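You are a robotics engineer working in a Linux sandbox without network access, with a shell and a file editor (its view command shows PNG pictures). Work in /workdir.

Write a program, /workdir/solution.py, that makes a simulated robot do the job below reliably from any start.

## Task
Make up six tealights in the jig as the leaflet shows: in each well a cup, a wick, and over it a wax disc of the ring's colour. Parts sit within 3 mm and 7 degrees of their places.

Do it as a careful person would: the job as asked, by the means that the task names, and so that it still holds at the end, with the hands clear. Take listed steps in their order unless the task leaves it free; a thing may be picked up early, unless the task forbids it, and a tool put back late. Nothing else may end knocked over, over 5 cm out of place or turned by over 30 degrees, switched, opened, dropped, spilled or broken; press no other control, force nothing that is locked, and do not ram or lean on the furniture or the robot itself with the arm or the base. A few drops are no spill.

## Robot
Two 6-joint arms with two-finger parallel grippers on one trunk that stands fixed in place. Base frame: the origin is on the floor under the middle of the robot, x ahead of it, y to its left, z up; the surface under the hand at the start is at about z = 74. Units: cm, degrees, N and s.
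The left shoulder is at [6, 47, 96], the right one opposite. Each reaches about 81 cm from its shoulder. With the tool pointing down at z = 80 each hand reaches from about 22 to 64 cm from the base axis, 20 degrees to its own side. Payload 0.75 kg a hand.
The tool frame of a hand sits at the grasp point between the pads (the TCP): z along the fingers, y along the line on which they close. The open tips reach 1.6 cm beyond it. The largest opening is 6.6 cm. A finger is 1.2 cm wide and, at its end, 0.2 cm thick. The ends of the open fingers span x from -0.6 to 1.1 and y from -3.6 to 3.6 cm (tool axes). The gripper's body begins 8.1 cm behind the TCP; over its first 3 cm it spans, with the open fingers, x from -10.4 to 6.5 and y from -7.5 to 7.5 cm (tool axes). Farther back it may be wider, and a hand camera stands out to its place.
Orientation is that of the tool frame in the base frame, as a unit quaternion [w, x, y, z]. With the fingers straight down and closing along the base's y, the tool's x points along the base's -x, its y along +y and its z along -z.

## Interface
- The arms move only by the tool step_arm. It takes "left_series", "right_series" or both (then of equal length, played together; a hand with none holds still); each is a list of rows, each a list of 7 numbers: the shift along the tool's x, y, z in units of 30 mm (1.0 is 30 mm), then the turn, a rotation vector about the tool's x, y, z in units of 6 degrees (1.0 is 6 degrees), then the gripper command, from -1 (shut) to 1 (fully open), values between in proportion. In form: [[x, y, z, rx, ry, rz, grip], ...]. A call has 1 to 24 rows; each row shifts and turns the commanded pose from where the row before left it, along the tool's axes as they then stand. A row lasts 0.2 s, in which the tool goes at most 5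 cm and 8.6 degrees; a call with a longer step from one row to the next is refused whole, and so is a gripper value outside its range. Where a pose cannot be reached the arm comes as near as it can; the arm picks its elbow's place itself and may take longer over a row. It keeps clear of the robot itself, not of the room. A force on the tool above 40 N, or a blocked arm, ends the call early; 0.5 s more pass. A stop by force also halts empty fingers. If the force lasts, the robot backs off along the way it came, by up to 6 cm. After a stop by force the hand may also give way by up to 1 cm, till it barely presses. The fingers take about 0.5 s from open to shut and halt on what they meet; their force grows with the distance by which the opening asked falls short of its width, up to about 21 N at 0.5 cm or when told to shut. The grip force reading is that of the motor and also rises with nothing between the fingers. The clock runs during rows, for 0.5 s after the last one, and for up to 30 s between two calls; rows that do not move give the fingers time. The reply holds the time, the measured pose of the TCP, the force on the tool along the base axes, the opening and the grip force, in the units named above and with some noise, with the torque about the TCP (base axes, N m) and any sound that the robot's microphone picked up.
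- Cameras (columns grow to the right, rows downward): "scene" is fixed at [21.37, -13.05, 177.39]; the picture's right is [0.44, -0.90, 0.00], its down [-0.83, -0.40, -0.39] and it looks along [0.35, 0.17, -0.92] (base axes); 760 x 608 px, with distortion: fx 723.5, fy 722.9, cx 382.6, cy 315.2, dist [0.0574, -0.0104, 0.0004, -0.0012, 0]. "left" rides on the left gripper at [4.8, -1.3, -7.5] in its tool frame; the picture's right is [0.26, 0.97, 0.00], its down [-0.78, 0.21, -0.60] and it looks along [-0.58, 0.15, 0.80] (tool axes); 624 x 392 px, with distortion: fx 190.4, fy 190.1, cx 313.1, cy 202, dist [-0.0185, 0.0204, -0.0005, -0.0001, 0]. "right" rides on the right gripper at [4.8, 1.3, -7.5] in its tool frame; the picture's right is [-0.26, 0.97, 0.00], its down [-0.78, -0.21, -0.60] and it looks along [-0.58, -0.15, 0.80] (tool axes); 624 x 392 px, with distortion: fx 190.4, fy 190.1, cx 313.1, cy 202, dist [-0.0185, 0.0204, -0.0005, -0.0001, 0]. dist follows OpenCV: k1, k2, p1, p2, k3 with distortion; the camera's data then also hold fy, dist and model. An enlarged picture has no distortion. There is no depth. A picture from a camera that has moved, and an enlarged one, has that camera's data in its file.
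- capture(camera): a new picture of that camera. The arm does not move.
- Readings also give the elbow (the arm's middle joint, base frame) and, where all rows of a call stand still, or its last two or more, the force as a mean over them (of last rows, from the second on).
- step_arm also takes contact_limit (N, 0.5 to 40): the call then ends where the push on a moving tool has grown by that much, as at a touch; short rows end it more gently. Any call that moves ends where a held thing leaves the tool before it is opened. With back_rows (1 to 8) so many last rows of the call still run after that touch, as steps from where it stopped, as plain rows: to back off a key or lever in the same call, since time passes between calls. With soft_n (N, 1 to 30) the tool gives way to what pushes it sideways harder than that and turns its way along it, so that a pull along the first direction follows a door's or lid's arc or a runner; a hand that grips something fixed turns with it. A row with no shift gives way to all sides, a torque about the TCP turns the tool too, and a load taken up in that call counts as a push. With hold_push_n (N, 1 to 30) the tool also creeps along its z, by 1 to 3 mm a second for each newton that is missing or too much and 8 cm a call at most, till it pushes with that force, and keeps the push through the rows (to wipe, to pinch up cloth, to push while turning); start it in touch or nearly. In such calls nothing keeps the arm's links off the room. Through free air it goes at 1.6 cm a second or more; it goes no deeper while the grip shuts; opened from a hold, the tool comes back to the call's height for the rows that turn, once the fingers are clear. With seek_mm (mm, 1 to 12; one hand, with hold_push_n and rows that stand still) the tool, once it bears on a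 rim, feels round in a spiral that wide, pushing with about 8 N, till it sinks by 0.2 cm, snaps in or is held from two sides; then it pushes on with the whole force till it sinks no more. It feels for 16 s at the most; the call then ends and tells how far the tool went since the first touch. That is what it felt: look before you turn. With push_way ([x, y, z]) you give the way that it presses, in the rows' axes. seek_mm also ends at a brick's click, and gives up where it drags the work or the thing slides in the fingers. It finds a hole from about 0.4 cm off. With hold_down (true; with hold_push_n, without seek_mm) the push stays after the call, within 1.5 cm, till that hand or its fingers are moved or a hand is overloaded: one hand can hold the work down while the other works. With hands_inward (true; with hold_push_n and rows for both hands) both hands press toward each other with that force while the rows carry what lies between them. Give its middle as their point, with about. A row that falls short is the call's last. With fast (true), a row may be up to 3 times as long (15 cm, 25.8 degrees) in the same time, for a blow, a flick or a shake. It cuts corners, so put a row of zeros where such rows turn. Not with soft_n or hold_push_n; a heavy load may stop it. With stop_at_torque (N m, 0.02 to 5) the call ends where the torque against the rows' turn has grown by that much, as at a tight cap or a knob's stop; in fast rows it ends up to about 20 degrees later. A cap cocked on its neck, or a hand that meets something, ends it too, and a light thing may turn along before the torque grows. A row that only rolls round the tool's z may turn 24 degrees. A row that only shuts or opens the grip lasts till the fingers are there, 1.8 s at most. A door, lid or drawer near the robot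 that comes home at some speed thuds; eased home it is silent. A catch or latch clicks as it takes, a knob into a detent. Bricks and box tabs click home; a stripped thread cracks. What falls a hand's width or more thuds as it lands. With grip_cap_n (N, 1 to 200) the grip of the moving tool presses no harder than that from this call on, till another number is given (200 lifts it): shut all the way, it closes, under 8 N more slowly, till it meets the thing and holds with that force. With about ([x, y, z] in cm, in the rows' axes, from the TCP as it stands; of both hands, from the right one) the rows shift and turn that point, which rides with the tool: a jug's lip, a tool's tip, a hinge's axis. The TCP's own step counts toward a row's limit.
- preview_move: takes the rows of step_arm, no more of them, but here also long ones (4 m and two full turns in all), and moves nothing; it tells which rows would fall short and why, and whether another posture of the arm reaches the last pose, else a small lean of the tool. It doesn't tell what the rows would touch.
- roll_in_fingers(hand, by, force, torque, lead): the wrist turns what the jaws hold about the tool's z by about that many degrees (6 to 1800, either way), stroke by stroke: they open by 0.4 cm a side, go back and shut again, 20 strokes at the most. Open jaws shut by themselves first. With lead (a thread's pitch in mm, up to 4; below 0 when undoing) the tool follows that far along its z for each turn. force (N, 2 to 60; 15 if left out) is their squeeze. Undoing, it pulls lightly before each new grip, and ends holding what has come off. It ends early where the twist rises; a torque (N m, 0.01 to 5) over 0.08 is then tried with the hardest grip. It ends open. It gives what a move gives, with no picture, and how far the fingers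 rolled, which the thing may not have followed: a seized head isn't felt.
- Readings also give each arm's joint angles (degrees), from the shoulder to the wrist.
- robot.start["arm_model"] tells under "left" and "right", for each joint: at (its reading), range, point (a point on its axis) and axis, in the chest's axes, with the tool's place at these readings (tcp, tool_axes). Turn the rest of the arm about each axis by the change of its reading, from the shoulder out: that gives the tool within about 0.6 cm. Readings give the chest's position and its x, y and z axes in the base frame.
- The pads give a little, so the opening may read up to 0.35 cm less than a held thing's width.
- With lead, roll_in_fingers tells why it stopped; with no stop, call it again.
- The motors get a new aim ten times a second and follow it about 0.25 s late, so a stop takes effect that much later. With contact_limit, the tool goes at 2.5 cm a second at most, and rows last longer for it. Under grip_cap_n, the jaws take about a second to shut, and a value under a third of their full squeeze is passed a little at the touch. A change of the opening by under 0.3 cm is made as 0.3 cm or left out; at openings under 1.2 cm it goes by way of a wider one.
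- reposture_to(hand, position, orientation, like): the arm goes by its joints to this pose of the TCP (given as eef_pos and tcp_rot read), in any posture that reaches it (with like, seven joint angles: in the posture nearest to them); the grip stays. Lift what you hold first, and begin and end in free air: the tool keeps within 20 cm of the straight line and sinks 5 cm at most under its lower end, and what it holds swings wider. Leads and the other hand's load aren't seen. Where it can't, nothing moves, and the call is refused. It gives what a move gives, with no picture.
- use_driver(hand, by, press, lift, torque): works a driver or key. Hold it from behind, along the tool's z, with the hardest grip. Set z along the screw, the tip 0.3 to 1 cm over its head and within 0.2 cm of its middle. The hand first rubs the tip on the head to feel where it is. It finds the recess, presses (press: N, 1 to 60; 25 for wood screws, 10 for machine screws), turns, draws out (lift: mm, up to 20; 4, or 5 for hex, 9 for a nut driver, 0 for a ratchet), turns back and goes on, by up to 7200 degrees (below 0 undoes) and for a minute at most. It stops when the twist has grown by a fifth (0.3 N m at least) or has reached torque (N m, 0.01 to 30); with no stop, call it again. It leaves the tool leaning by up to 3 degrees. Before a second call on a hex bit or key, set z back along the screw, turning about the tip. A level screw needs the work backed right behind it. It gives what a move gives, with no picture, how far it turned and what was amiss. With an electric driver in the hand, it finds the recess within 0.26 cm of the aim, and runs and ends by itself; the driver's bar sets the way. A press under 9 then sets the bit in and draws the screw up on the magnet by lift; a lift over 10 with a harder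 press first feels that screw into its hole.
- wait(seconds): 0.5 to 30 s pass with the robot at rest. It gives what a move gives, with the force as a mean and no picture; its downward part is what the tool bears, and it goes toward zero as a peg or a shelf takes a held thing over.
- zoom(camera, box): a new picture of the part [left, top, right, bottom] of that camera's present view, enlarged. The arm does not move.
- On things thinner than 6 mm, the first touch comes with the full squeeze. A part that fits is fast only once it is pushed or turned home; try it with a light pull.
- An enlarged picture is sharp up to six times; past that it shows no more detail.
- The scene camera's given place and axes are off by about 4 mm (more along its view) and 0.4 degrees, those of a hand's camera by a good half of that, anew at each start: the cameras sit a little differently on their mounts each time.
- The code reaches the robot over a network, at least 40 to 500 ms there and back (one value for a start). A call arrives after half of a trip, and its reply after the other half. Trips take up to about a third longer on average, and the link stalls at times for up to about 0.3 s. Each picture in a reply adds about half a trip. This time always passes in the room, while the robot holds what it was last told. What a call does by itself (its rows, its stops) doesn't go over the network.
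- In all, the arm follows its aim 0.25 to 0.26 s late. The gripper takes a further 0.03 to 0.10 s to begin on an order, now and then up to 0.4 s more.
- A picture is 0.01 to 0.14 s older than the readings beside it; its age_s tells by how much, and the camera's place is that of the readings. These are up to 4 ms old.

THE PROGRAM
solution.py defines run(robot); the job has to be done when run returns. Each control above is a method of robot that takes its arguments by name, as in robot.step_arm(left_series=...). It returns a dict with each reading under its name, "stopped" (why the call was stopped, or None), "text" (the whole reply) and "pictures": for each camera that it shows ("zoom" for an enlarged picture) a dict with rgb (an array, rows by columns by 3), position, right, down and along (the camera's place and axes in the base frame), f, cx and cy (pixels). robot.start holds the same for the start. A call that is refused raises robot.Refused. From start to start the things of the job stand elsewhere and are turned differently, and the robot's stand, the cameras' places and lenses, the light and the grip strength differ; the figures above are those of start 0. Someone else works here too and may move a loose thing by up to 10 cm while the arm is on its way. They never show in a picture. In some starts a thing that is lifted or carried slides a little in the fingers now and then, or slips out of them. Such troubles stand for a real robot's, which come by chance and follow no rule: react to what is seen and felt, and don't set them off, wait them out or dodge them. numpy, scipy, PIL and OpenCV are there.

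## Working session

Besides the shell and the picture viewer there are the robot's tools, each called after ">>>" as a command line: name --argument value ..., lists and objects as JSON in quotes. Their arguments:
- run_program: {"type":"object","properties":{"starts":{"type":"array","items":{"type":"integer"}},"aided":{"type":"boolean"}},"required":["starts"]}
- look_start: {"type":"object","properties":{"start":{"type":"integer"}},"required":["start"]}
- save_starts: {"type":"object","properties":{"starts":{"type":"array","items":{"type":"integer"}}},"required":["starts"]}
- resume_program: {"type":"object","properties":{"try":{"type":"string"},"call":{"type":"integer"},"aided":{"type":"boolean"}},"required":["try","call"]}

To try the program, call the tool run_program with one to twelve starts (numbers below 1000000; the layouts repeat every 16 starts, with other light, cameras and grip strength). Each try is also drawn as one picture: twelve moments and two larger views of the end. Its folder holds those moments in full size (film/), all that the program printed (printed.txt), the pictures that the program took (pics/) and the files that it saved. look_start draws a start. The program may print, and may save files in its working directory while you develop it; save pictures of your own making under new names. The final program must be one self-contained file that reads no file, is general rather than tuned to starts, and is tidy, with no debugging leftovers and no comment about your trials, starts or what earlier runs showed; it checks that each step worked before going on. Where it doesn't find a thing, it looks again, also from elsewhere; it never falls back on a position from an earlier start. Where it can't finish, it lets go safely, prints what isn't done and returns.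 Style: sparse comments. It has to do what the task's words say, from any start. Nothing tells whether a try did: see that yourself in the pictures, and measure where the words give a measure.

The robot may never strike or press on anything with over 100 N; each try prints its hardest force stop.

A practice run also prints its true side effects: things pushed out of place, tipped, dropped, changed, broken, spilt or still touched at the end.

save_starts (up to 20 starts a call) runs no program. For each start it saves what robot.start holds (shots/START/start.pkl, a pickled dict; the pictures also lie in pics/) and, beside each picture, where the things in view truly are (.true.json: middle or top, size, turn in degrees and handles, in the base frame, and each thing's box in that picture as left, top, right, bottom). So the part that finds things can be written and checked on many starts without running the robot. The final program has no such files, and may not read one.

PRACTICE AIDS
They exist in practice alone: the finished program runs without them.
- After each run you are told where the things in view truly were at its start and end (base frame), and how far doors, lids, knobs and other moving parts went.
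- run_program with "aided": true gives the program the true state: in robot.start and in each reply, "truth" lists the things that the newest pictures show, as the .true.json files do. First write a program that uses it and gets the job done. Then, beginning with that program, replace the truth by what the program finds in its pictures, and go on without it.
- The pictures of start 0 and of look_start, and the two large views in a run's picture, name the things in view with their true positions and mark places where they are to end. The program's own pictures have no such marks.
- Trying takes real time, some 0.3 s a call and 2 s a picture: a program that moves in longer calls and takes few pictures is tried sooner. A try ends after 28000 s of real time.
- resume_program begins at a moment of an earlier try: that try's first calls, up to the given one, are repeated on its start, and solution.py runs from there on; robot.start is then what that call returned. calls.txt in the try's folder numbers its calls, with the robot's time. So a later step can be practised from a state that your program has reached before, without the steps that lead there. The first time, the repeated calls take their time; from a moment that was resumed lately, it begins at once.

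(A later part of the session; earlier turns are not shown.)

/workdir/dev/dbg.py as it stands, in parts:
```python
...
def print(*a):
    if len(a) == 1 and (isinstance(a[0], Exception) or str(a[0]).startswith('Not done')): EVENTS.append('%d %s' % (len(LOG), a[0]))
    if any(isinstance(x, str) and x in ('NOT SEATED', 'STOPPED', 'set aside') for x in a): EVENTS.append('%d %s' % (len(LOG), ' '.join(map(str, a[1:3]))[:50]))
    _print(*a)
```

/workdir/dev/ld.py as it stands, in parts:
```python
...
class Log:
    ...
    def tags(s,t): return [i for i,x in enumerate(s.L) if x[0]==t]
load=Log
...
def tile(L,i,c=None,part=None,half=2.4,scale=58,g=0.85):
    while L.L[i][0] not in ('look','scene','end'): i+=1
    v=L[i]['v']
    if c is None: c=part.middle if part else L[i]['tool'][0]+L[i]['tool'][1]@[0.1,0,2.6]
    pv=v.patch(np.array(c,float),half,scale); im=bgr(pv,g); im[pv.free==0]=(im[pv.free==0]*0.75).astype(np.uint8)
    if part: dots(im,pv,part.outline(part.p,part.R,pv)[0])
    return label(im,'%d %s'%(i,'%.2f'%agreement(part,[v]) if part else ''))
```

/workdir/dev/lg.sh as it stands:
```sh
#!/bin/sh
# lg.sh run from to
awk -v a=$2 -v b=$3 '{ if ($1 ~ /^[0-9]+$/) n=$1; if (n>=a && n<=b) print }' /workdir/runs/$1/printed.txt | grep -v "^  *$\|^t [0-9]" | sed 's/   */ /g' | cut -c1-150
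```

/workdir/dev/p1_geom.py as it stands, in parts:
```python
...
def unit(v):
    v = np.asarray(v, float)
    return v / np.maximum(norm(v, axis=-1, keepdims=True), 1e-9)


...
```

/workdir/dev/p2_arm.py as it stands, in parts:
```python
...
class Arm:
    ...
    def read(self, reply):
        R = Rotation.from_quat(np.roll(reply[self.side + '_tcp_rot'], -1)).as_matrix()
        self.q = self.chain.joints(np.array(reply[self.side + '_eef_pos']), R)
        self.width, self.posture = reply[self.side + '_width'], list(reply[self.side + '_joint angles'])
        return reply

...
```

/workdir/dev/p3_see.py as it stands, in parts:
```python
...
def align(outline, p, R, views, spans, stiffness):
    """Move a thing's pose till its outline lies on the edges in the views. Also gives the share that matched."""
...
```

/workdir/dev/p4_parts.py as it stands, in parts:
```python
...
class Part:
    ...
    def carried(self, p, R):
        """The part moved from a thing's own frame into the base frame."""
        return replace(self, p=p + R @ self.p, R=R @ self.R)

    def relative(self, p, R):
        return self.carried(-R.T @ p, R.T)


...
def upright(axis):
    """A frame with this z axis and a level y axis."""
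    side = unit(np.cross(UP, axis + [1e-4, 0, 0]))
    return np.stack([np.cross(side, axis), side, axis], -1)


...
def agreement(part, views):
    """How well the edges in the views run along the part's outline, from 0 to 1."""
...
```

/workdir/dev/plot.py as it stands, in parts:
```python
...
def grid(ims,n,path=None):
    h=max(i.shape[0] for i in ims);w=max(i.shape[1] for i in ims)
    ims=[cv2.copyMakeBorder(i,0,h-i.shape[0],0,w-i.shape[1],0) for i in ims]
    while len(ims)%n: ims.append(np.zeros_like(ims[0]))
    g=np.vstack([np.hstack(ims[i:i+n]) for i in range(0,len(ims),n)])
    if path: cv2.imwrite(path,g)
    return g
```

View /tmp/a.png

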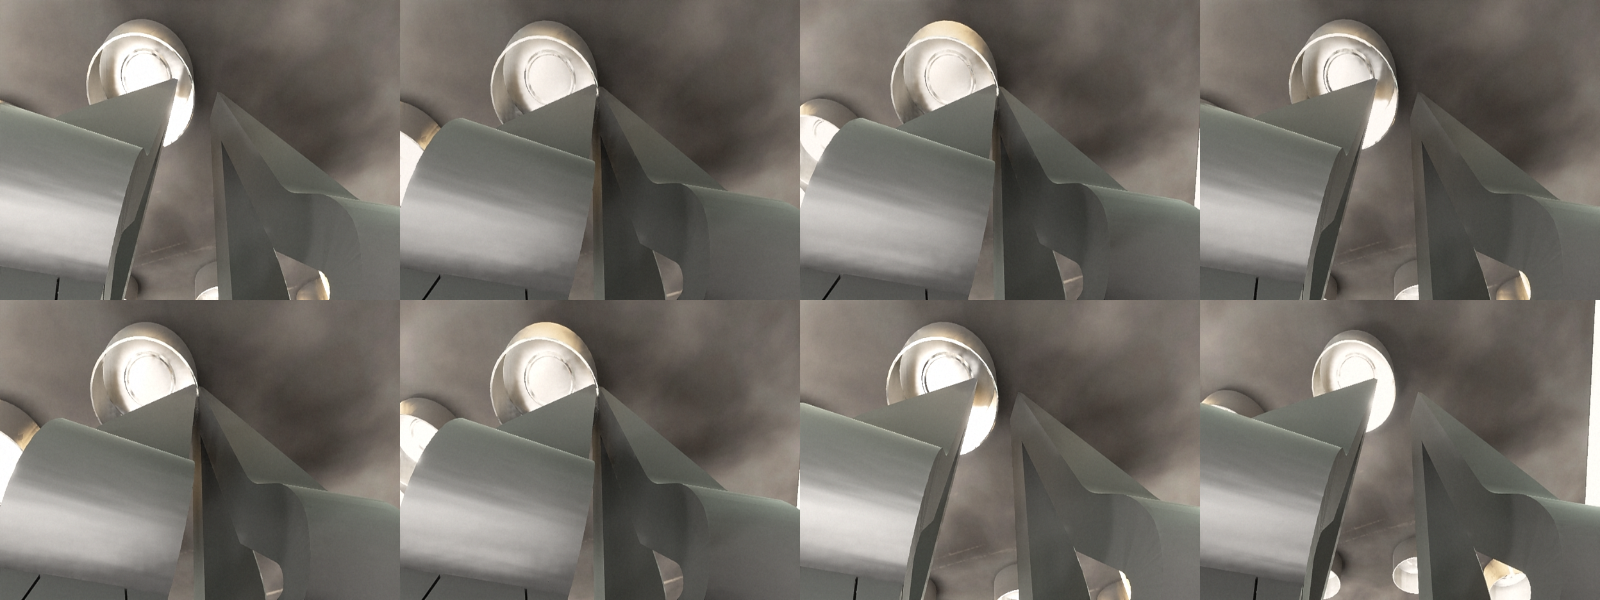

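```bash
cd /workdir
sh dev/lg.sh 024_start0 20 50; echo ...; sh dev/lg.sh 024_start0 205 260
```

```text
 21 9 survey [51.17 10.57 76.2 ] -30.83 [6, 6, 6] [6, 6, 6]
 24 38 cal left 1 [-39. 40. -60. 0. 58. 0.] rms mm 0.00 deg 0.00
 25 40 cal left 2 [-33. 22. -26. -14. 86. 8.] rms mm 0.02 deg 0.02
 26 44 cal left 3 [-39. 52. -88. -1. 22. 46.] rms mm 0.04 deg 0.02
 27 48 cal left 4 [-54. 43. -77. 43. 45. 2.] rms mm 0.05 deg 0.03
 27 65 stroke [41.87 10.63 76.2 ] [-0.97 -0.24] 6.00 True from [51.17 10.57 76.2 ] -30.83
 28 82 stroke [36.12 8.54 76.19] [-0.93 -0.36] 6.00 True from [45.35 9.64 76.19] -23.71
 29 100 stroke [36.98 4.56 76.19] [-1. -0.09] 6.00 True from [39.94 7.91 76.19] -17.07
 30 110 STOPPED stopped in row 15 (left hand): the force on the tool passed its limit at 40 N (the readings are from after the stop); the commanded po
 30 112 stroke [35.54 8.26 76.19] [-0.05 -1. ] 4.50 True from [34.23 7.28 76.19] -25.35
 31 126 stroke [37.57 12.43 76.19] [-0.14 -0.99] 3.75 False from [34.54 6.23 76.19] -26.02
 32 139 stroke [37.55 12.46 76.21] [-0.14 -0.99] 3.75 False from [34.52 6.26 76.21] -26.05
 33 152 stroke [37.58 12.43 76.2 ] [-0.14 -0.99] 3.75 False from [34.55 6.23 76.2 ] -26.02
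 34 166 stroke [37.59 12.4 76.2 ] [-0.14 -0.99] 3.75 False from [34.56 6.2 76.2 ] -26.05
 35 179 stroke [37.58 12.42 76.19] [-0.14 -0.99] 3.75 False from [34.55 6.22 76.19] -26.03
 36 192 stroke [37.59 12.43 76.25] [-0.14 -0.99] 3.75 False from [34.56 6.23 76.25] -26.02
 37 205 stroke [37.57 12.45 76.2 ] [-0.14 -0.99] 3.75 False from [34.54 6.25 76.2 ] -26.03
 38 219 stroke [37.58 12.44 76.21] [-0.14 -0.99] 3.75 False from [34.55 6.24 76.21] -26.04
 39 232 stroke [37.55 12.45 76.2 ] [-0.14 -0.99] 3.75 False from [34.53 6.25 76.2 ] -26.01
 40 245 stroke [37.55 12.44 76.2 ] [-0.14 -0.99] 3.75 False from [34.52 6.24 76.2 ] -26.05
 41 259 stroke [37.57 12.41 76.2 ] [-0.14 -0.99] 3.75 False from [34.54 6.21 76.2 ] -26.05
 42 272 stroke [37.58 12.43 76.21] [-0.14 -0.99] 3.75 False from [34.55 6.23 76.21] -26.06
 43 285 stroke [37.58 12.43 76.21] [-0.14 -0.99] 3.75 False from [34.55 6.23 76.21] -26.01
 44 298 stroke [37.57 12.44 76.18] [-0.14 -0.99] 3.75 False from [34.54 6.24 76.18] -26.05
the jig does not slide into place
 47 322 stroke [37.58 12.37 76.2 ] [-0.14 -0.99] 3.75 False from [34.55 6.17 76.2 ] -26.04
 48 336 stroke [39.54 8.37 76.19] [-0.22 -0.98] 2.25 False from [34.25 3.49 76.19] -30.81
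 49 351 stroke [34.89 3.63 76.2 ] [-0.57 -0.82] 1.50 True from [34.15 2.56 76.2 ] -34.68
...
 205 991 grasp left tilt 0 beta 0 [ 0.1 -0. 3.6] q [-16. 19. -34. -2. 73. 1.] room [1.88]
 205 1000 settle False [-2.78 0.7 -3.22] (0.1, 0.06, 5)
 206 1004 held [-0.21 -0.02 3.27] beta 0 d [ 0.01 -0.02 -0.01] 0.1 deg s0.66 w 0.14
 208 1009 jig d [0.03 0.04 0.01] -0.00 deg q0.71
 209 1009 held [-0.22 -0.03 3.27] beta 0 d [-0.01 -0.01 -0. ] 0.0 deg s0.79 w 0.14
 210 1012 settle True [-0.04 0.4 0.21] (0.3, 0.5)
 210 1016 settle True [ 0.08 0.08 -0.36] (0.04, 0.08)
 212 1023 SEATED 3 <wick [35.91 4.18 75.64] t0@59 s0.59> off [ 0.08 -0.07 -0.01]
 214 1034 ident <wick [56.24 -8.85 74.91] t1@-105 s0.74> hover -0.00
 215 1034 grasp right tilt 16 beta 15 [ 0.7 -0. 3.52] q [ 35. 20. -37. 3. 58. 10.] room [1.62]
 216 1036 ident <wick [56.25 -8.84 74.91] t0@89 s0.75> hover 0.01
 217 1036 grasp right tilt 15 beta 15 [ 0.69 -0. 3.52] q [ 36. 19. -35. 1. 60. 16.] room [1.63]
 217 1044 settle True [ 0.05 -0.18 -0.59] (0.1, 0.06, 5)
the wick is not in the fingers as it was
 218 1061 settle True [ 1.13 -0.46 0.06] (0.3, 0.08, 4)
 220 1068 ident <wick [ 31.95 -16.69 74.03] t0@-87 s0.72> hover 0.03
 221 1068 set aside
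 224 1076 ident <wick [ 31.95 -16.65 74. ] t3@-72 s0.72> hover -0.04
 225 1076 grasp right tilt 3 beta 0 [ 0.1 -0. 3.6] q [ 45. 51. -99. 9. 41. -1.] room [1.84]
 226 1079 ident <wick [ 31.95 -16.66 73.99] t1@-102 s0.69> hover -0.01
 227 1079 grasp right tilt 1 beta 0 [ 0.1 -0. 3.6] q [ 47. 51. -98. 5. 42. 2.] room [1.87]
 227 1088 settle False [1. 1.9 1.66] (0.1, 0.06, 5)
 228 1092 held [0.25 0.01 3.8 ] beta 1 d [0.01 0.01 0.03] 0.1 deg s0.86 w 0.14
 230 1096 jig d [0. 0.02 0. ] -0.01 deg q0.56
 231 1096 held [0.25 0.01 3.8 ] beta 1 d [ 0. -0. -0.] 0.1 deg s0.79 w 0.14
 232 1099 settle True [-0.88 0.13 -0.68] (0.3, 0.5)
 232 1108 settle False [0.73 1.48 0.45] (0.04, 0.08)
 234 1115 SEATED 2 <wick [32.11 -1.05 75.68] t3@-108 s0.59> off [0.04 0.02 0.02]
 236 1120 ident <wick [ 58.67 -11.97 74.91] t0@-112 s0.77> hover 0.00
 237 1120 grasp right tilt 15 beta 15 [ 0.7 -0. 3.52] q [ 31. 19. -35. 7. 59. -5.] room [1.63]
 238 1122 ident <wick [ 58.68 -11.95 74.86] t0@-122 s0.78> hover -0.04
 239 1122 grasp right tilt 15 beta 15 [ 0.7 -0. 3.52] q [ 30. 19. -34. 9. 60. -11.] room [1.63]
 239 1131 settle False [-0.11 0.31 0.98] (0.1, 0.06, 5)
the wick is not in the fingers as it was
 240 1146 settle True [ 1.04 0.81 -0. ] (0.3, 0.08, 4)
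 242 1153 ident <wick [ 31.9 -16.52 73.97] t0@-66 s0.72> hover -0.03
 243 1153 set aside
 246 1162 ident <wick [ 31.91 -16.5 73.97] t3@-73 s0.70> hover -0.06
 247 1162 grasp right tilt 9 beta 7 [ 0.4 -0. 3.58] q [ 46. 54. -106. 9. 30. -0.] room [1.72]
 248 1164 ident <wick [ 31.91 -16.51 73.99] t1@-108 s0.68> hover -0.02
 249 1164 grasp right tilt 8 beta 7 [ 0.4 -0. 3.58] q [ 48. 54. -105. 3. 31. 11.] room [1.75]
 249 1172 settle True [-0.82 -0.33 -0.26] (0.1, 0.06, 5)
the wick is not in the fingers as it was
 250 1184 settle True [-0.22 1.69 0.3 ] (0.3, 0.08, 4)
 252 1191 ident <wick [ 31.69 -16.54 73.96] t0@47 s0.69> hover -0.04
 253 1191 set aside
 256 1199 ident <wick [ 31.67 -16.54 74. ] t3@-75 s0.71> hover -0.04
 257 1199 grasp right tilt 9 beta 7 [ 0.4 -0. 3.58] q [ 46. 54. -106. 8. 29. 3.] room [1.72]
 258 1202 ident <wick [ 31.67 -16.54 74. ] t0@-110 s0.70> hover -0.00
 259 1202 grasp right tilt 8 beta 7 [ 0.4 -0. 3.58] q [ 48. 54. -105. 2. 31. 14.] room [1.75]
 259 1208 settle True [ 0.11 0.02 -0.11] (0.1, 0.06, 5)
 260 1212 held [0.36 0. 3.58] beta 7 d [-0.02 0. 0.01] 0.1 deg s0.58 w 0.14
```

```bash
cd /workdir && cat > /tmp/a.py <<'E'
exec(open('/workdir/dev/ld.py').read())
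L=load('024_start0')
S=L.L[L.tags('sends')[0]][1]['s']
for s in S:
    if 28<=s[0]<=31 or 44<=s[0]<=47: print(s[0],s[1],s[2],deg(s[3]).round(1),deg(s[5]-s[3]),s[7])
ims=[tile(L,i,half=2.2,scale=62) for i in (205,217,227,239,249,259)]
grid(ims,3,'/tmp/a.png')
E
python3 /tmp/a.py; grep STOPPED runs/024_start*/printed.txt | cut -c1-400
```

```text
28 left 8 [-49.6  35.9 -61.3  -1.7  68.9   3.6] [ 0.19 -0.07 -0.2  -0.08 -0.14  0.06] [-4.6, 5.8, 1.9]
28 left 8 [-49.6  31.9 -62.2  -1.7  64.1   3.6] [ 0.18  0.03 -0.1  -0.16  0.06  0.19] [2.0, -0.9, 7.6]
28 left 27 [-59.3  34.5 -69.6  -2.8  59.1  -5.5] [ 1.74  1.26  0.4   1.3  -0.01  0.44] [13.6, -2.4, 1.9]
28 left 5 [-60.   34.6 -69.9  -2.9  59.   -6.1] [1.63 1.14 0.64 1.27 0.2  0.49] [13.8, -2.3, 0.4]
28 left 9 [-57.4  39.2 -66.   -2.6  67.4  -3.8] [-0.22  0.05  0.12 -0.11  0.2  -0.1 ] [-1.9, 2.3, -5.6]
28 left 7 [-47.4  44.6 -66.9  -1.9  66.    1.6] [-0.1   0.11 -0.16  0.06  0.03 -0.02] [8.8, -10.2, -2.5]
29 left 8 [-51.8  32.2 -54.   -1.9  66.5   3.4] [ 0.03 -0.14 -0.06  0.    0.06  0.15] [-5.1, 7.2, 3.3]
29 left 8 [-51.8  28.4 -55.   -1.9  61.8   3.4] [ 0.08 -0.02  0.08 -0.07  0.33  0.12] [0.4, -0.8, 7.5]
29 left 27 [-60.8  34.3 -70.5  -1.9  52.2  -5.6] [ 2.26  2.05  0.25  2.2  -0.72  0.1 ] [20.3, -4.2, 7.5]
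29 left 6 [-61.9  34.9 -71.7  -1.9  51.5  -6.6] [ 2.26  1.94  0.43  1.82 -0.48  0.43] [20.8, -6.7, 6.3]
29 left 10 [-58.5  39.4 -66.1  -1.9  61.6  -3.3] [-0.14 -0.11 -0.05 -0.09 -0.22 -0.07] [-0.7, 1.5, -6.2]
29 left 6 [-52.8  50.3 -76.8  -1.9  61.8   1.6] [-0.04 -0.13  0.23  0.03  0.22  0.06] [7.2, -10.4, -1.9]
30 left 7 [-50.9  43.9 -76.2  -1.9  56.    3.1] [-0.1  -0.27 -0.06  0.03 -0.2  -0.15] [-3.1, 3.7, 2.2]
30 left 8 [-50.9  39.4 -77.   -1.9  50.7   3.1] [-0.02 -0.05  0.16 -0.1   0.25  0.14] [2.5, -2.8, 9.4]
30 left 21 [-52.1  35.1 -68.2  -0.9  56.6   0.4] [0. 0. 0. 0. 0. 0.] [8.9, -10.1, 1.4]
30 left 8 [-51.4  41.3 -70.1  -1.9  59.5   2.6] [-0.25  1.44 -0.19 -0.1  -0.14 -0.11] [-0.7, 0.7, -6.4]
30 left 6 [-56.6  47.1 -71.3  -1.9  64.1   1.6] [ 0.1   1.54 -0.79 -0.36 -0.34  0.  ] [5.3, -7.2, -3.1]
31 left 9 [-40.7  47.3 -84.2 -17.   49.   17.7] [-0.16  1.31 -0.06 -0.8  -0.21  0.42] [-1.1, -1.0, 2.2]
31 left 8 [-40.7  42.5 -84.8 -18.3  43.8  19.7] [ 0.06  1.32 -0.3  -0.91  0.13  0.48] [2.5, -2.4, 3.5]
31 left 18 [-45.9  38.2 -76.1 -17.   47.   12.8] [-0.25  1.41 -0.33 -0.18 -0.11 -0.16] [-8.0, 9.4, 3.0]
31 left 8 [-45.7  44.4 -75.1 -15.6  54.   10.7] [-0.07  1.48 -0.36 -0.42  0.05  0.06] [-1.8, 2.1, -5.2]
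31 left 6 [-56.8  46.3 -69.8  -1.9  64.8   1.6] [-0.15  1.4  -0.23 -0.22 -0.12  0.11] [-0.3, 1.6, -6.3]
44 left 9 [-40.7  47.3 -84.2 -17.   49.   17.7] [-0.12  0.93  0.42 -0.67  0.26  0.43] [2.7, -3.3, 3.0]
44 left 8 [-40.7  42.5 -84.8 -18.3  43.8  19.7] [ 0.2   1.48 -0.43 -1.06 -0.13  0.92] [3.1, -1.8, 1.9]
44 left 18 [-45.9  38.2 -76.1 -17.   47.   12.8] [ 0.06  1.3   0.1  -0.28  0.26  0.14] [-7.5, 9.0, 2.0]
44 left 8 [-45.5  44.2 -74.6 -15.5  54.4  10.9] [-0.06  0.29 -0.39 -0.32 -0.23  0.14] [-1.6, 1.8, -5.4]
44 left 6 [-56.8  46.3 -69.9  -1.9  64.7   1.6] [ 0.    0.17  0.2  -0.08  0.32  0.17] [-0.2, 2.2, -6.6]
45 left 6 [-56.8  48.3 -67.8  -2.   68.7   1.8] [ 0.03  0.11 -0.01 -0.35  0.03  0.07] [-1.4, 2.2, -6.0]
45 left 14 [ -66.   103.2 -118.2    0.    74.9   -0. ] [ 0.24 -1.24 -0.05  0.15  0.17 -0.2 ] [4.5, -7.7, 1.1]
47 left 17 [-40.7  47.3 -84.1 -16.9  49.1  17.6] [-0.1  -0.05  0.16  0.12  0.04 -0.13] [-3.9, 3.0, 1.5]
47 left 8 [-40.7  42.4 -84.6 -18.3  43.9  19.6] [ 0.15  0.04 -0.15 -0.35 -0.08  0.25] [1.3, -0.5, 2.8]
47 left 18 [-45.9  38.1 -75.9 -16.9  47.1  12.8] [ 2.1   0.24  0.49  1.57  0.83 -0.18] [-2.6, 19.9, 9.5]
47 left 5 [-46.7  37.3 -74.4 -16.7  47.7  11.7] [ 2.13  0.17  0.7   1.6   1.06 -0.21] [-4.8, 19.7, 8.9]
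47 left 9 [-43.6  42.8 -73.7 -15.7  54.2  13. ] [-0.14 -1.35  0.29  0.17  0.02 -0.48] [-1.6, 1.9, -5.4]
47 left 7 [-56.9  46.2 -69.6  -1.9  64.9   1.6] [ 0.07 -1.29  0.15 -0.   -0.12 -0.16] [0.3, 1.7, -5.1]
runs/024_start0/printed.txt:  30   110 STOPPED stopped in row 15 (left hand): the force on the tool passed its limit at 40 N (the readings are from after the stop); the commanded pose is now the measured one
runs/024_start0/printed.txt:t 2157 placed 15 events: 30 STOPPED stopped in row 15 (left hand): the force o; 45 the jig does not slide into place; 131 set aside; 148 the cup is not in the fingers as it was; 151 set aside; 218 the wick is not in the fingers as it was; 221 set aside; 240 the wick is not in the fingers as it was; 243 set aside; 250 the wick is not in the fingers as it was; 253 set asi
runs/024_start3/printed.txt: 216   924 STOPPED stopped in row 16 (left hand): the force on the tool passed its limit at 44 N (the readings are from after the stop); the commanded pose is now the measured one
runs/024_start3/printed.txt: 437  1716 STOPPED stopped in row 3 (left hand): the force on the tool passed its limit at 56 N (the readings are from after the stop); the commanded pose is now the measured one
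runs/024_start3/printed.txt:t 2842 placed 12 events: 44 the hand camera does not find the jig; 99 the cup is not in the fingers as it was; 149 the cup is not in the fingers as it was; 152 set aside; 159 the cup is not in the fingers as it was; 162 set aside; 181 the cup is not in the fingers as it was; 184 set aside; 195 set aside; 204 set aside; 216 STOPPED stopped in row 16 (left hand): the forc
```

View /tmp/a.png

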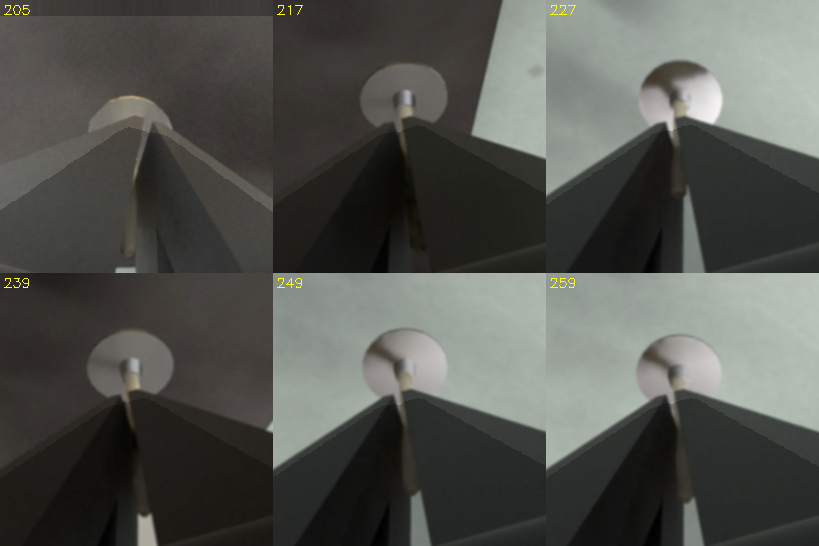

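```bash
cd /workdir && cat > /tmp/a.py <<'E'
exec(open('/workdir/dev/ld.py').read())
L=load('024_start0')
ims=[]
for i in (217,239,249,259):
    v=L[i]['v']; tool=L[i]['tool']
    held=Part(WICK,np.array([0.7 if i<245 else 0.4,0,3.52]),upright(unit([-np.sin(rad(15 if i<245 else 7.5)),0,-1])))
    part=held.carried(*tool)
    p,R,q=align(part.outline,part.p,part.R,[v],(0.3,0.18,0.1,0.06),[100]*3+[2000]*3)
    fit=replace(part,p=p,R=R)
    print(i,q,agreement(fit,[v]),fit.relative(*tool).p)
    ims+= [tile(L,i,part=fit,half=2.2,scale=62,g=.6)]
grid(ims,4,'/tmp/a.png')
E
python3 /tmp/a.py; sh dev/lg.sh 024_start0 122 152;  echo; sh dev/lg.sh 024_start0 340 400
```

```text
217 0.14988226609634406 0.14807410892135578 [0.7  0.03 3.52]
239 0.12330945823838381 0.4067584488208957 [ 0.65 -0.    3.5 ]
249 0.5428457922271338 0.37250937299222003 [0.45 0.   3.55]
259 0.5669027304054308 0.3872296184408997 [0.38 0.01 3.52]
 123 694 ident <cup [67.38 40.26 74.75] t24@2 s0.70> hover 0.00
 124 694 grasp left tilt 15 beta 37 [ 0.96 -0. 2.33] q [ -4. 20. -39. -7. 55. 6.] room [0.53]
 125 696 ident <cup [67.4 40.25 74.69] t23@2 s0.67> hover -0.03
 126 696 grasp left tilt 15 beta 37 [ 0.96 -0. 2.33] q [ -4. 20. -40. -7. 54. 6.] room [0.51]
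 126 705 settle False [-0.34 0.3 -1.46] (0.1, 0.06, 5)
 127 709 held [ 0.85 -0.01 2.21] beta 40 d [-0.05 -0.01 0.01] 2.0 deg s0.72 w 3.67
 128 722 settle True [ 1.29 -1.09 0.45] (0.3, 0.08, 4)
 130 729 ident <cup [32.47 21.18 73.96] t1@-111 s0.75> hover -0.07
 131 729 set aside
 132 737 ident <cup [32.5 21.14 73.96] t2@-40 s0.69> hover -0.11
 133 737 grasp left tilt 2 beta 0 [-0. 0. 2.25] q [ -44. 51. -103. -2. 38. -3.] room [0.58]
 134 739 ident <cup [32.5 21.14 73.95] t2@-47 s0.72> hover -0.11
 135 739 grasp left tilt 2 beta 0 [0. 0. 2.25] q [ -44. 51. -103. -2. 37. 4.] room [0.56]
 135 748 settle False [ 0.1 0.27 -0.82] (0.1, 0.06, 5)
 136 752 held [ 0.06 -0.01 2.2 ] beta 2 d [ 0.12 -0.01 0.04] 0.4 deg s0.58 w 3.64
 138 757 jig d [ 0.03 -0.01 0.01] -0.01 deg q0.65
 139 757 held [ 0.08 -0.01 2.18] beta 2 d [ 0.01 -0. -0.02] 0.1 deg s0.70 w 3.64
 140 763 settle True [0.27 0.05 0.41] (0.06, 0.15)
 140 766 settle True [-0.08 0.36 -0.76] (0.12, 0.1)
 142 773 SEATED 5 <cup [41.29 0.35 75.64] t1@-71 s0.65> off [ 0. -0.01 0.06]
 144 780 ident <cup [67.26 28.57 74.83] t27@1 s0.69> hover 0.00
 145 780 grasp left tilt 19 beta 45 [ 1.1 -0. 2.3] q [-16. 18. -37. -4. 51. -6.] room [0.61]
 146 782 ident <cup [67.26 28.58 74.81] t26@1 s0.67> hover -0.01
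 147 782 grasp left tilt 19 beta 45 [ 1.1 -0. 2.3] q [-16. 18. -37. -4. 50. -6.] room [0.61]
 147 791 settle False [ 0.96 -0.24 3.7 ] (0.1, 0.06, 5)
the cup is not in the fingers as it was
 148 808 settle True [-0.03 0.41 -0.36] (0.3, 0.08, 4)
 150 816 ident <cup [32.58 21.73 73.94] t1@-122 s0.73> hover -0.10
 151 816 set aside

 340 1492 grasp right tilt 10 beta 0 [-0. -0. 2.1] q [ 44. 52. -106. 16. 28. -8.] room [0.27]
 340 1501 settle True [0.08 0.12 0.15] (0.1, 0.06, 5)
 341 1506 held [-0.12 0. 2.14] beta 5 d [0.06 0. 0.04] 0.0 deg s0.34 w 3.39
 345 1518 jig d [0.03 0.04 0.04] 0.04 deg q0.59
 346 1518 held [-0.11 0. 2.12] beta 5 d [ 0.01 -0. -0.02] 0.1 deg s0.29 w 3.39
 347 1518 SEATED 3 <wick [35.82 4.35 75.65] t0@-58 s0.53> off [-0.04 0.05 -0.05]
 348 1529 settle False [3.14 5.26 1.92] (0.04, 0.1)
 348 1539 settle False [ 8.18 13.03 16.21] (0.3, 0.5)
 348 1549 settle False [ 5.08 11.13 8.12] (0.06, 0.12)
 348 1559 settle False [-1.05 6.57 9.51] (0.12, 0.08)
 350 1568 NOT SEATED 3 <rdisc [35.7 4.35 75.78] t0@166 s0.03> off [-0.16 0.05 -0.01]
 351 1568 ident <rdisc [36.87 5.93 76.96] t25@59 s0.81> hover 0.18
 354 1580 NOT SEATED 3 <rdisc [35.91 4.37 76.14] t0@73 s0.05> off [0.04 0.07 0.35]
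 355 1580 ident <rdisc [36.9 5.98 77.05] t25@63 s0.80> hover 0.24
 357 1583 ident <rdisc [37.01 5.99 76.92] t23@71 s0.82> hover 0.14
 358 1583 grasp left tilt 19 beta 8 [-0.19 0. 2.16] q [-45. 37. -70. -24. 54. 29.] room [0.46]
 359 1585 ident <rdisc [36.91 6.07 77.2 ] t27@63 s0.82> hover 0.37
 360 1585 grasp left tilt 24 beta 8 [-0.19 0. 2.16] q [-43. 35. -68. -29. 59. 32.] room [0.38]
 360 1591 settle True [ 0.86 -0.41 0.44] (0.1, 0.06, 5)
 361 1595 held [ 0.06 -0.04 2.25] beta 8 d [ 0.17 -0.04 0.04] 0.2 deg s0.69 w 3.29
 365 1601 jig d [-0.04 -0.08 0. ] -0.08 deg q0.70
 366 1601 held [ 0.07 -0.05 2.25] beta 7 d [ 0.01 -0. 0. ] 0.4 deg s0.83 w 3.29
 367 1601 NOT SEATED 3 <wick [35.82 4.2 75.84] t1@9 s-0.02> off [ 0.03 -0.01 0.14]
the wick no longer stands in its place
 368 1614 settle False [-0.66 -0.09 1.08] (0.3, 0.08, 4)
 370 1622 ident <rdisc [32.7 21.1 74.19] t1@-170 s0.84> hover 0.17
 371 1622 set aside
 375 1633 NOT SEATED 3 <wick [35.79 4.14 75.55] t2@104 s0.06> off [-0.04 -0.02 -0.1 ]
 376 1633 ident <wick [38.86 3.28 76.72] t107@109 s0.45> hover -0.47
no wick there
 398 1643 survey [33.95 1.49 76.2 ] -35.60 [0, 1, 2] [0, 1, 2]
no wick there
```

View /tmp/a.png

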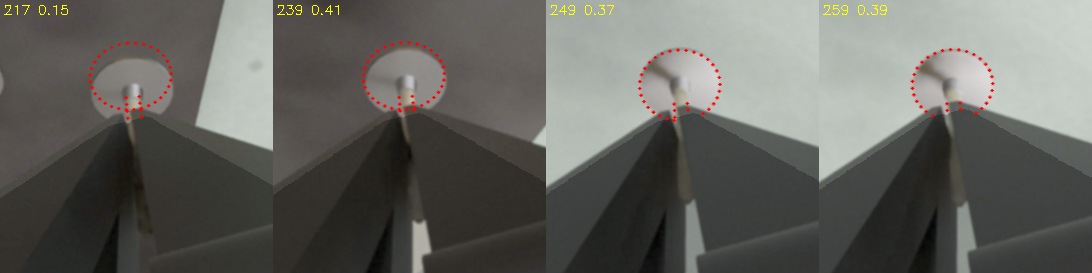

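```bash
cd /workdir && sh dev/lg.sh 024_start0 322 341; cat > /tmp/a.py <<'E'
exec(open('/workdir/dev/ld.py').read())
L=load('024_start0')
print([(i,L.L[i][0]) for i in range(333,352)])
ims=[tile(L,336,part=L[337]['part']),tile(L,338,part=L[339]['part']),tile(L,340,part=L[341]['part']),tile(L,345,part=L[346]['part']),tile(L,342,[35.8,4.3,77.5]),tile(L,343,[35.8,4.3,77.5]),tile(L,348,[36.3,5,77],half=3.5,scale=40),tile(L,349,[36.3,5,77],half=3.5,scale=40)]
grid(ims,4,'/tmp/a.png')
S=L.L[L.tags('sends')[0]][1]['s']
for s in S:
    if 348==s[0]: print(s[0],s[1],s[2],deg(s[3]).round(1),deg(s[5]-s[3]),s[7])
E
python3 /tmp/a.py | cut -c1-200 | head -24
```

```text
 322 1409 held [0.24 0.02 2.24] beta 8 d [ 0.01 -0. -0.01] 0.4 deg s0.72 w 3.29
 323 1409 SEATED 1 <wick [30.53 7.97 75.72] t0@-35 s0.58> off [ 0.02 -0.08 0.06]
 324 1420 settle False [0.23 0.02 1.31] (0.04, 0.1)
 324 1421 settle True [-0. -0.21 -0.41] (0.3, 0.5)
 324 1429 settle True [-0.22 0.3 1.06] (0.06, 0.12)
 324 1430 settle True [ 0.02 -0.52 -0.59] (0.12, 0.08)
 326 1437 SEATED 1 <gdisc [30.58 8.07 75.77] t0@-28 s0.51> off [0.06 0.04 0.01]
 328 1444 ident <rdisc [ 68.03 -26.47 74.74] t23@2 s0.86> hover 0.10
 329 1444 grasp right tilt 22 beta 45 [-0.85 0. 2.05] q [ 18. 15. -32. -3. 53. -156.] room [0.96]
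 330 1453 ident <rdisc [ 68.04 -26.45 74.72] t23@2 s0.85> hover 0.07
 331 1453 grasp right tilt 22 beta 45 [-0.85 0. 2.05] q [ 18. 15. -31. -4. 54. -156.] room [0.97]
 331 1462 settle False [-0.35 -0.76 -2.49] (0.1, 0.06, 5)
 332 1466 held [-0.77 0.03 1.8 ] beta 44 d [-0.05 0.03 -0.04] 0.1 deg s0.55 w 3.36
 333 1478 settle True [ 1.02 -0.25 -0.31] (0.3, 0.08, 4)
 335 1485 ident <rdisc [ 31.97 -16.52 73.95] t4@-117 s0.83> hover -0.18
 336 1485 set aside
 337 1490 ident <rdisc [ 31.88 -16.39 74.01] t8@-75 s0.90> hover -0.23
 338 1490 grasp right tilt 8 beta 0 [-0. -0. 2.1] q [ 43. 50. -102. 17. 35. -7.] room [0.21]
 339 1492 ident <rdisc [ 31.95 -16.39 74.17] t10@-103 s0.89> hover -0.12
 340 1492 grasp right tilt 10 beta 0 [-0. -0. 2.1] q [ 44. 52. -106. 16. 28. -8.] room [0.27]
 340 1501 settle True [0.08 0.12 0.15] (0.1, 0.06, 5)
 341 1506 held [-0.12 0. 2.14] beta 5 d [0.06 0. 0.04] 0.0 deg s0.34 w 3.39
[(333, 'look'), (334, 'look'), (335, 'ident'), (336, 'look'), (337, 'ident'), (338, 'look'), (339, 'ident'), (340, 'look'), (341, 'held'), (342, 'look'), (343, 'look'), (344, 'look'), (345, 'look'), (
348 right 7 [ 59.5  16.4 -23.2  -0.6  83.6 -85.8] [-0.23 -3.33  7.13  0.1   3.42 -0.17] [2.2, 1.9, 2.5]
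348 right 2 [ 59.5  13.1 -16.6  -0.5  88.5 -86. ] [-0.11 -3.03 11.74  0.08  6.46 -0.09] [-8.5, -16.0, 5.1]
348 right 2 [ 59.5   8.2  -6.7  -0.4  94.9 -86.1] [-0.07  1.73 -2.49 -0.06 -0.29 -0.08] [-2.1, -3.1, 5.6]
348 right 2 [ 59.5   9.4  -9.2  -0.5  93.3 -86.2] [-0.05 -0.13  6.47  0.23  0.77 -0.03] [-6.5, -11.8, 5.9]
348 right 2 [ 59.4   6.3  -2.7  -0.2  97.2 -86.2] [-0.01  4.37 -2.22 -0.12 -7.92 -0.06] [-1.6, -1.9, 5.4]
348 right 2 [ 59.4  10.6 -11.1  -0.3  92.7 -86.3] [ 0.09  1.41 -5.24  0.07 -1.4  -0.02] [12.4, 20.9, -2.8]
348 right 2 [ 59.5  12.  -14.4  -0.3  90.1 -86.3] [ 0.08  1.08  3.26  0.   -1.86  0.07] [-3.4, -7.0, -3.9]
348 right 2 [ 59.4  10.5 -11.1  -0.3  92.3 -86.2] [-0.04 -0.21  2.8   0.06  0.56  0.01] [-4.5, -5.3, 6.6]
348 right 2 [ 59.4   9.   -8.3  -0.2  93.8 -86.2] [-0.05  0.59 -0.79  0.12 -1.95  0.  ] [-1.1, -1.9, 5.0]
348 right 5 [ 59.4  13.9 -19.7  -0.1  85.6 -85.6] [ 0.06  3.55 -1.58  0.22 -3.89 -0.27] [12.4, 21.9, -0.3]
348 right 2 [ 59.2  16.7 -25.2   0.1  81.7 -85.9] [-0.02  0.82 -0.03  0.21 -2.72  0.22] [8.9, 17.5, -1.0]
348 right 2 [ 59.2  17.6 -26.9   0.3  80.1 -85.7] [ 0.03  1.64 -0.57  0.01 -2.77  0.03] [11.0, 19.4, -2.5]
348 right 2 [ 59.1  19.2 -30.2   0.3  77.3 -85.6] [ 0.03  1.24  0.72  0.1  -2.18  0.03] [12.1, 20.7, -2.1]
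348 right 2 [ 59.2  20.4 -32.7   0.4  75.2 -85.6] [-0.04  1.45 -0.34  0.06 -2.81 -0.03] [12.0, 20.4, -2.7]
348 right 2 [ 59.1  21.9 -35.7   0.5  72.4 -85.6] [-0.02  1.48 -0.12  0.1  -2.7  -0.03] [11.5, 19.2, -2.4]
348 right 2 [ 59.   23.4 -38.7   0.6  69.7 -85.7] [-0.14  1.56 -0.34  0.06 -3.12 -0.18] [11.0, 19.4, -2.9]
348 right 2 [ 58.8  24.9 -41.8   0.6  66.5 -85.9] [-0.05  1.42  0.24  0.06 -2.82 -0.05] [11.2, 19.0, -2.9]
348 right 2 [ 58.8  26.4 -44.7   0.7  63.7 -85.9] [-0.03  1.03  0.64  0.16 -2.45 -0.09] [10.1, 17.5, -3.7]
348 right 8 [ 58.7  28.7 -52.2   0.5  54.4 -85.4] [-0.25  2.45  0.03  0.26 -3.02 -0.22] [9.2, 15.4, -2.3]
348 right 2 [ 58.6  30.  -55.    0.8  51.4 -85.6] [ 0.14  1.21  0.63  0.04 -2.43  0.17] [4.8, 6.9, 0.8]
348 right 2 [ 58.5  30.8 -56.9   0.8  48.9 -85.4] [ 0.02  0.77  0.06  0.21 -3.03 -0.13] [3.8, 5.7, -0.1]
348 right 2 [ 58.4  31.6 -58.7   1.   46.6 -85.6] [-0.21  0.75  0.22  0.5  -2.23 -0.37] [7.5, 15.2, -3.8]
348 right 2 [ 58.3  32.3 -60.5   1.5  44.3 -85.9] [-0.08  0.75  0.07  0.33 -2.42 -0.19] [9.0, 14.9, -4.5]
```

View /tmp/a.png

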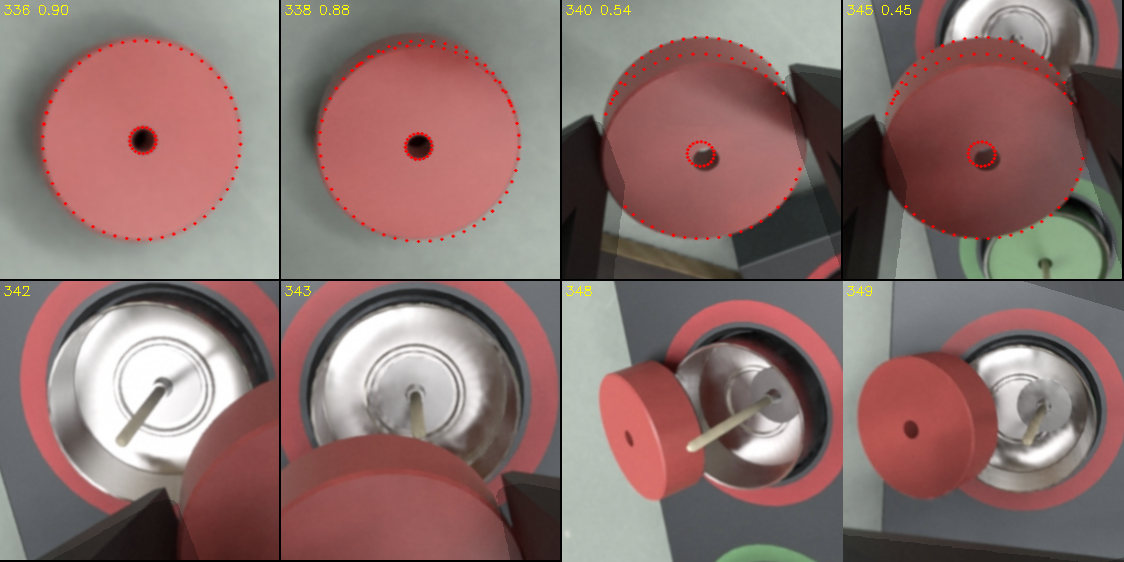

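```bash
cd /workdir && sh dev/lg.sh 024_start3 20 60 | grep -v " cal .* [2-9] \[" ; echo ...; sh dev/lg.sh 024_start3 92 104; echo ...;  sh dev/lg.sh 024_start3 142 240 | grep -v "jig d"
```

```text
 21 10 survey [56.84 -4.29 76.2 ] -0.74 [6, 6, 6] [6, 6, 6]
 24 45 cal right 1 [ 40. 33. -51. 0. 48. -0.] rms mm 0.00 deg 0.00
 27 80 stroke [48.2 -7.48 76.2 ] [-1. 0.01] 6.00 True from [56.84 -4.29 76.2 ] -0.74
 28 99 stroke [42.88 -7.35 76.2 ] [-0.99 0.14] 6.00 True from [51.85 -5.25 76.2 ] -7.81
 29 118 stroke [39. 0.12 76.16] [-0.96 0.26] 6.00 True from [46.43 -5.33 76.16] -15.22
 30 137 stroke [33.25 1.52 76.16] [-0.86 0.52] 6.00 True from [40.98 -3.78 76.16] -8.73
 31 155 stroke [28.63 3.07 76.15] [-0.97 -0.26] 3.00 True from [36.67 -0.56 76.15] -7.55
 35 167 cal left 1 [-59. 38. -54. 0. 67. 0.] rms mm 0.00 deg 0.00
the hand camera does not find the jig
 49 249 cal left 1 [-60. 39. -56. 1. 65. -3.] rms mm 0.00 deg 0.00
...
 93 484 SEATED 3 <cup [34.92 2.24 75.54] t1@94 s0.70> off [-0. 0.01 0.02]
 95 491 ident <cup [55.98 31.96 74.98] t1@169 s0.77> hover 0.05
 96 491 grasp left tilt 1 beta 0 [-0. 0. 2.25] q [-17. 34. -65. 1. 56. -8.] room [0.54]
 97 493 ident <cup [56. 31.93 74.89] t1@-173 s0.71> hover -0.05
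 98 493 grasp left tilt 1 beta 0 [-0. -0. 2.25] q [-17. 34. -66. 1. 55. -12.] room [0.53]
 98 500 settle True [-0.38 0.05 -0.26] (0.1, 0.06, 5)
the cup is not in the fingers as it was
...
 143 625 SEATED 5 <cup [41.42 2.05 75.53] t1@115 s0.67> off [-0. 0.01 -0. ]
 145 632 ident <cup [67.02 27.7 74.9 ] t1@157 s0.67> hover -0.03
 146 632 grasp left tilt 16 beta 15 [0.47 0. 2.44] q [-17. 19. -37. -1. 54. 5.] room [0.55]
 147 634 ident <cup [67.03 27.68 74.87] t1@153 s0.63> hover -0.08
 148 634 grasp left tilt 16 beta 15 [0.47 0. 2.44] q [-17. 19. -38. -3. 54. 10.] room [0.55]
 148 642 settle True [ 0.3 -0.65 -0.21] (0.1, 0.06, 5)
the cup is not in the fingers as it was
 149 663 settle False [ 0.65 -3.68 0.84] (0.3, 0.08, 4)
 151 671 ident <cup [33.01 14.26 73.92] t3@20 s0.63> hover -0.19
 152 671 set aside
 155 681 ident <cup [33.06 14.37 73.99] t6@-124 s0.71> hover -0.19
 156 681 grasp left tilt 6 beta 0 [-0. 0. 2.25] q [-54. 45. -91. 8. 44. 3.] room [0.44]
 157 683 ident <cup [33.05 14.23 73.68] t2@-118 s0.66> hover -0.38
 158 683 grasp left tilt 2 beta 0 [-0. 0. 2.25] q [-52. 45. -92. 3. 42. 2.] room [0.42]
 158 692 settle True [-0.38 -0.55 -0.32] (0.1, 0.06, 5)
the cup is not in the fingers as it was
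 159 707 settle True [-0.48 0.07 -0.14] (0.3, 0.08, 4)
 161 716 ident <cup [32.58 15.06 73.8 ] t2@17 s0.62> hover -0.28
 162 716 set aside
 165 725 ident <cup [32.64 15.19 74. ] t6@-117 s0.69> hover -0.20
 166 725 grasp left tilt 5 beta 7 [0.22 0. 2.37] q [-53. 49. -99. 6. 34. 13.] room [0.59]
 167 728 ident <cup [32.63 15.01 73.64] t2@-118 s0.68> hover -0.41
 168 728 grasp left tilt 2 beta 0 [-0. 0. 2.25] q [-52. 46. -94. 3. 41. 18.] room [0.41]
 168 735 settle True [-0.39 -0.56 -0.23] (0.1, 0.06, 5)
 169 740 held [ 0.09 -0.03 2.21] beta 1 d [ 0.06 -0.03 -0.02] 0.8 deg s0.37 w 3.54
 172 746 held [ 0.08 -0.03 2.18] beta 1 d [-0.01 -0. -0.03] 0.6 deg s0.49 w 3.54
 173 750 settle True [ 0.51 -0.21 0.09] (0.06, 0.15)
 173 752 settle True [-0.11 0.64 -0.85] (0.12, 0.1)
 175 760 SEATED 2 <cup [34.8 -4.34 75.47] t0@-10 s0.65> off [ 0. -0. -0.09]
 177 766 ident <cup [62.27 12.28 74.68] t22@-90 s0.65> hover -0.00
 178 766 grasp left tilt 23 beta 30 [0.82 0. 2.34] q [-37. 10. -22. 17. 61. -0.] room [0.38]
 179 768 ident <cup [62.27 12.29 74.69] t22@-90 s0.66> hover 0.00
 180 768 grasp left tilt 23 beta 30 [0.82 0. 2.34] q [-37. 10. -22. 17. 61. -0.] room [0.38]
 180 779 settle False [-2.41 1.47 -6.43] (0.1, 0.06, 5)
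the cup is not in the fingers as it was
 181 798 settle True [-0.43 0.56 -0.71] (0.3, 0.08, 4)
 183 806 ident <cup [32.81 14.64 73.89] t1@-14 s0.73> hover -0.15
 184 806 set aside
 187 816 ident <cup [32.79 14.59 73.89] t2@-20 s0.74> hover -0.17
 188 816 grasp left tilt 6 beta 8 [0.22 0. 2.37] q [-51. 49. -99. -1. 33. -2.] room [0.58]
 189 819 ident <cup [32.8 14.64 73.99] t2@-51 s0.76> hover -0.06
 190 819 grasp left tilt 6 beta 8 [0.22 0. 2.37] q [-51. 49. -99. 1. 33. -3.] room [0.61]
 190 825 settle True [0.26 0.64 0.02] (0.1, 0.06, 5)
 191 830 held [ 0.26 -0.05 2.44] beta 6 d [ 0.09 -0.05 0.06] 0.9 deg s0.49 w 3.61
 192 836 settle True [ 0.24 0.42 -0.27] (0.3, 0.08, 4)
 194 845 ident <cup [32.89 14.87 73.93] t1@-20 s0.67> hover -0.12
 195 845 set aside
 196 847 ident <cup [32.92 14.89 73.92] t3@-90 s0.73> hover -0.16
 197 847 grasp left tilt 5 beta 7 [0.22 0. 2.37] q [-51. 49. -99. 1. 33. 6.] room [0.59]
 198 850 ident <cup [32.92 14.87 73.92] t2@-68 s0.70> hover -0.14
 199 850 grasp left tilt 6 beta 7 [0.22 0. 2.37] q [-51. 49. -99. 1. 33. -0.] room [0.6]
 199 858 settle True [ 0.25 -0.14 0.5 ] (0.1, 0.06, 5)
 200 863 held [ 0.28 -0.04 2.44] beta 6 d [ 0.06 -0.04 0.02] 0.9 deg s0.46 w 3.66
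 201 869 settle True [-0.7 1.23 -0.2 ] (0.3, 0.08, 4)
 203 878 ident <cup [32.74 14.95 73.94] t2@-16 s0.68> hover -0.12
 204 878 set aside
 205 881 ident <cup [32.76 15.01 73.94] t3@-83 s0.70> hover -0.14
 206 881 grasp left tilt 5 beta 7 [0.22 0. 2.37] q [-52. 49. -99. 3. 33. -3.] room [0.59]
 207 883 ident <cup [32.74 14.98 73.96] t2@-56 s0.74> hover -0.11
 208 883 grasp left tilt 5 beta 8 [0.22 0. 2.37] q [-51. 50. -99. -0. 33. 3.] room [0.63]
 208 890 settle True [-0.46 -0.02 -0.43] (0.1, 0.06, 5)
 209 895 held [ 0.24 -0.06 2.38] beta 6 d [ 0.05 -0.06 0.05] 0.8 deg s0.45 w 3.59
 212 901 held [ 0.25 -0.06 2.43] beta 7 d [0.01 0. 0.05] 0.5 deg s0.47 w 3.59
 213 905 settle True [ 0.03 -0.12 -1.3 ] (0.06, 0.15)
 213 907 settle True [ 0.24 0.74 -0.01] (0.12, 0.1)
 215 915 SEATED 4 <cup [41.44 -4.54 75.52] t1@128 s0.72> off [-0.01 0.01 -0.02]
 216 924 STOPPED stopped in row 16 (left hand): the force on the tool passed its limit at 44 N (the readings are from after the stop); the commanded p
stopped in row 16 (left hand): the force on the tool passed its limit at 44 N (the readings are from after the stop); the commanded pose is now the me
 236 934 survey [34.83 -1.11 76.2 ] -1.14 [0, 6, 6] [0, 6, 6]
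 238 973 ident <wick [60.42 33.91 74.9 ] t0@148 s0.74> hover -0.00
 239 973 grasp left tilt 0 beta 0 [0.1 0. 3.6] q [-14. 27. -49. 0. 66. 2.] room [1.88]
 240 976 ident <wick [60.43 33.9 74.85] t0@169 s0.76> hover -0.05
```

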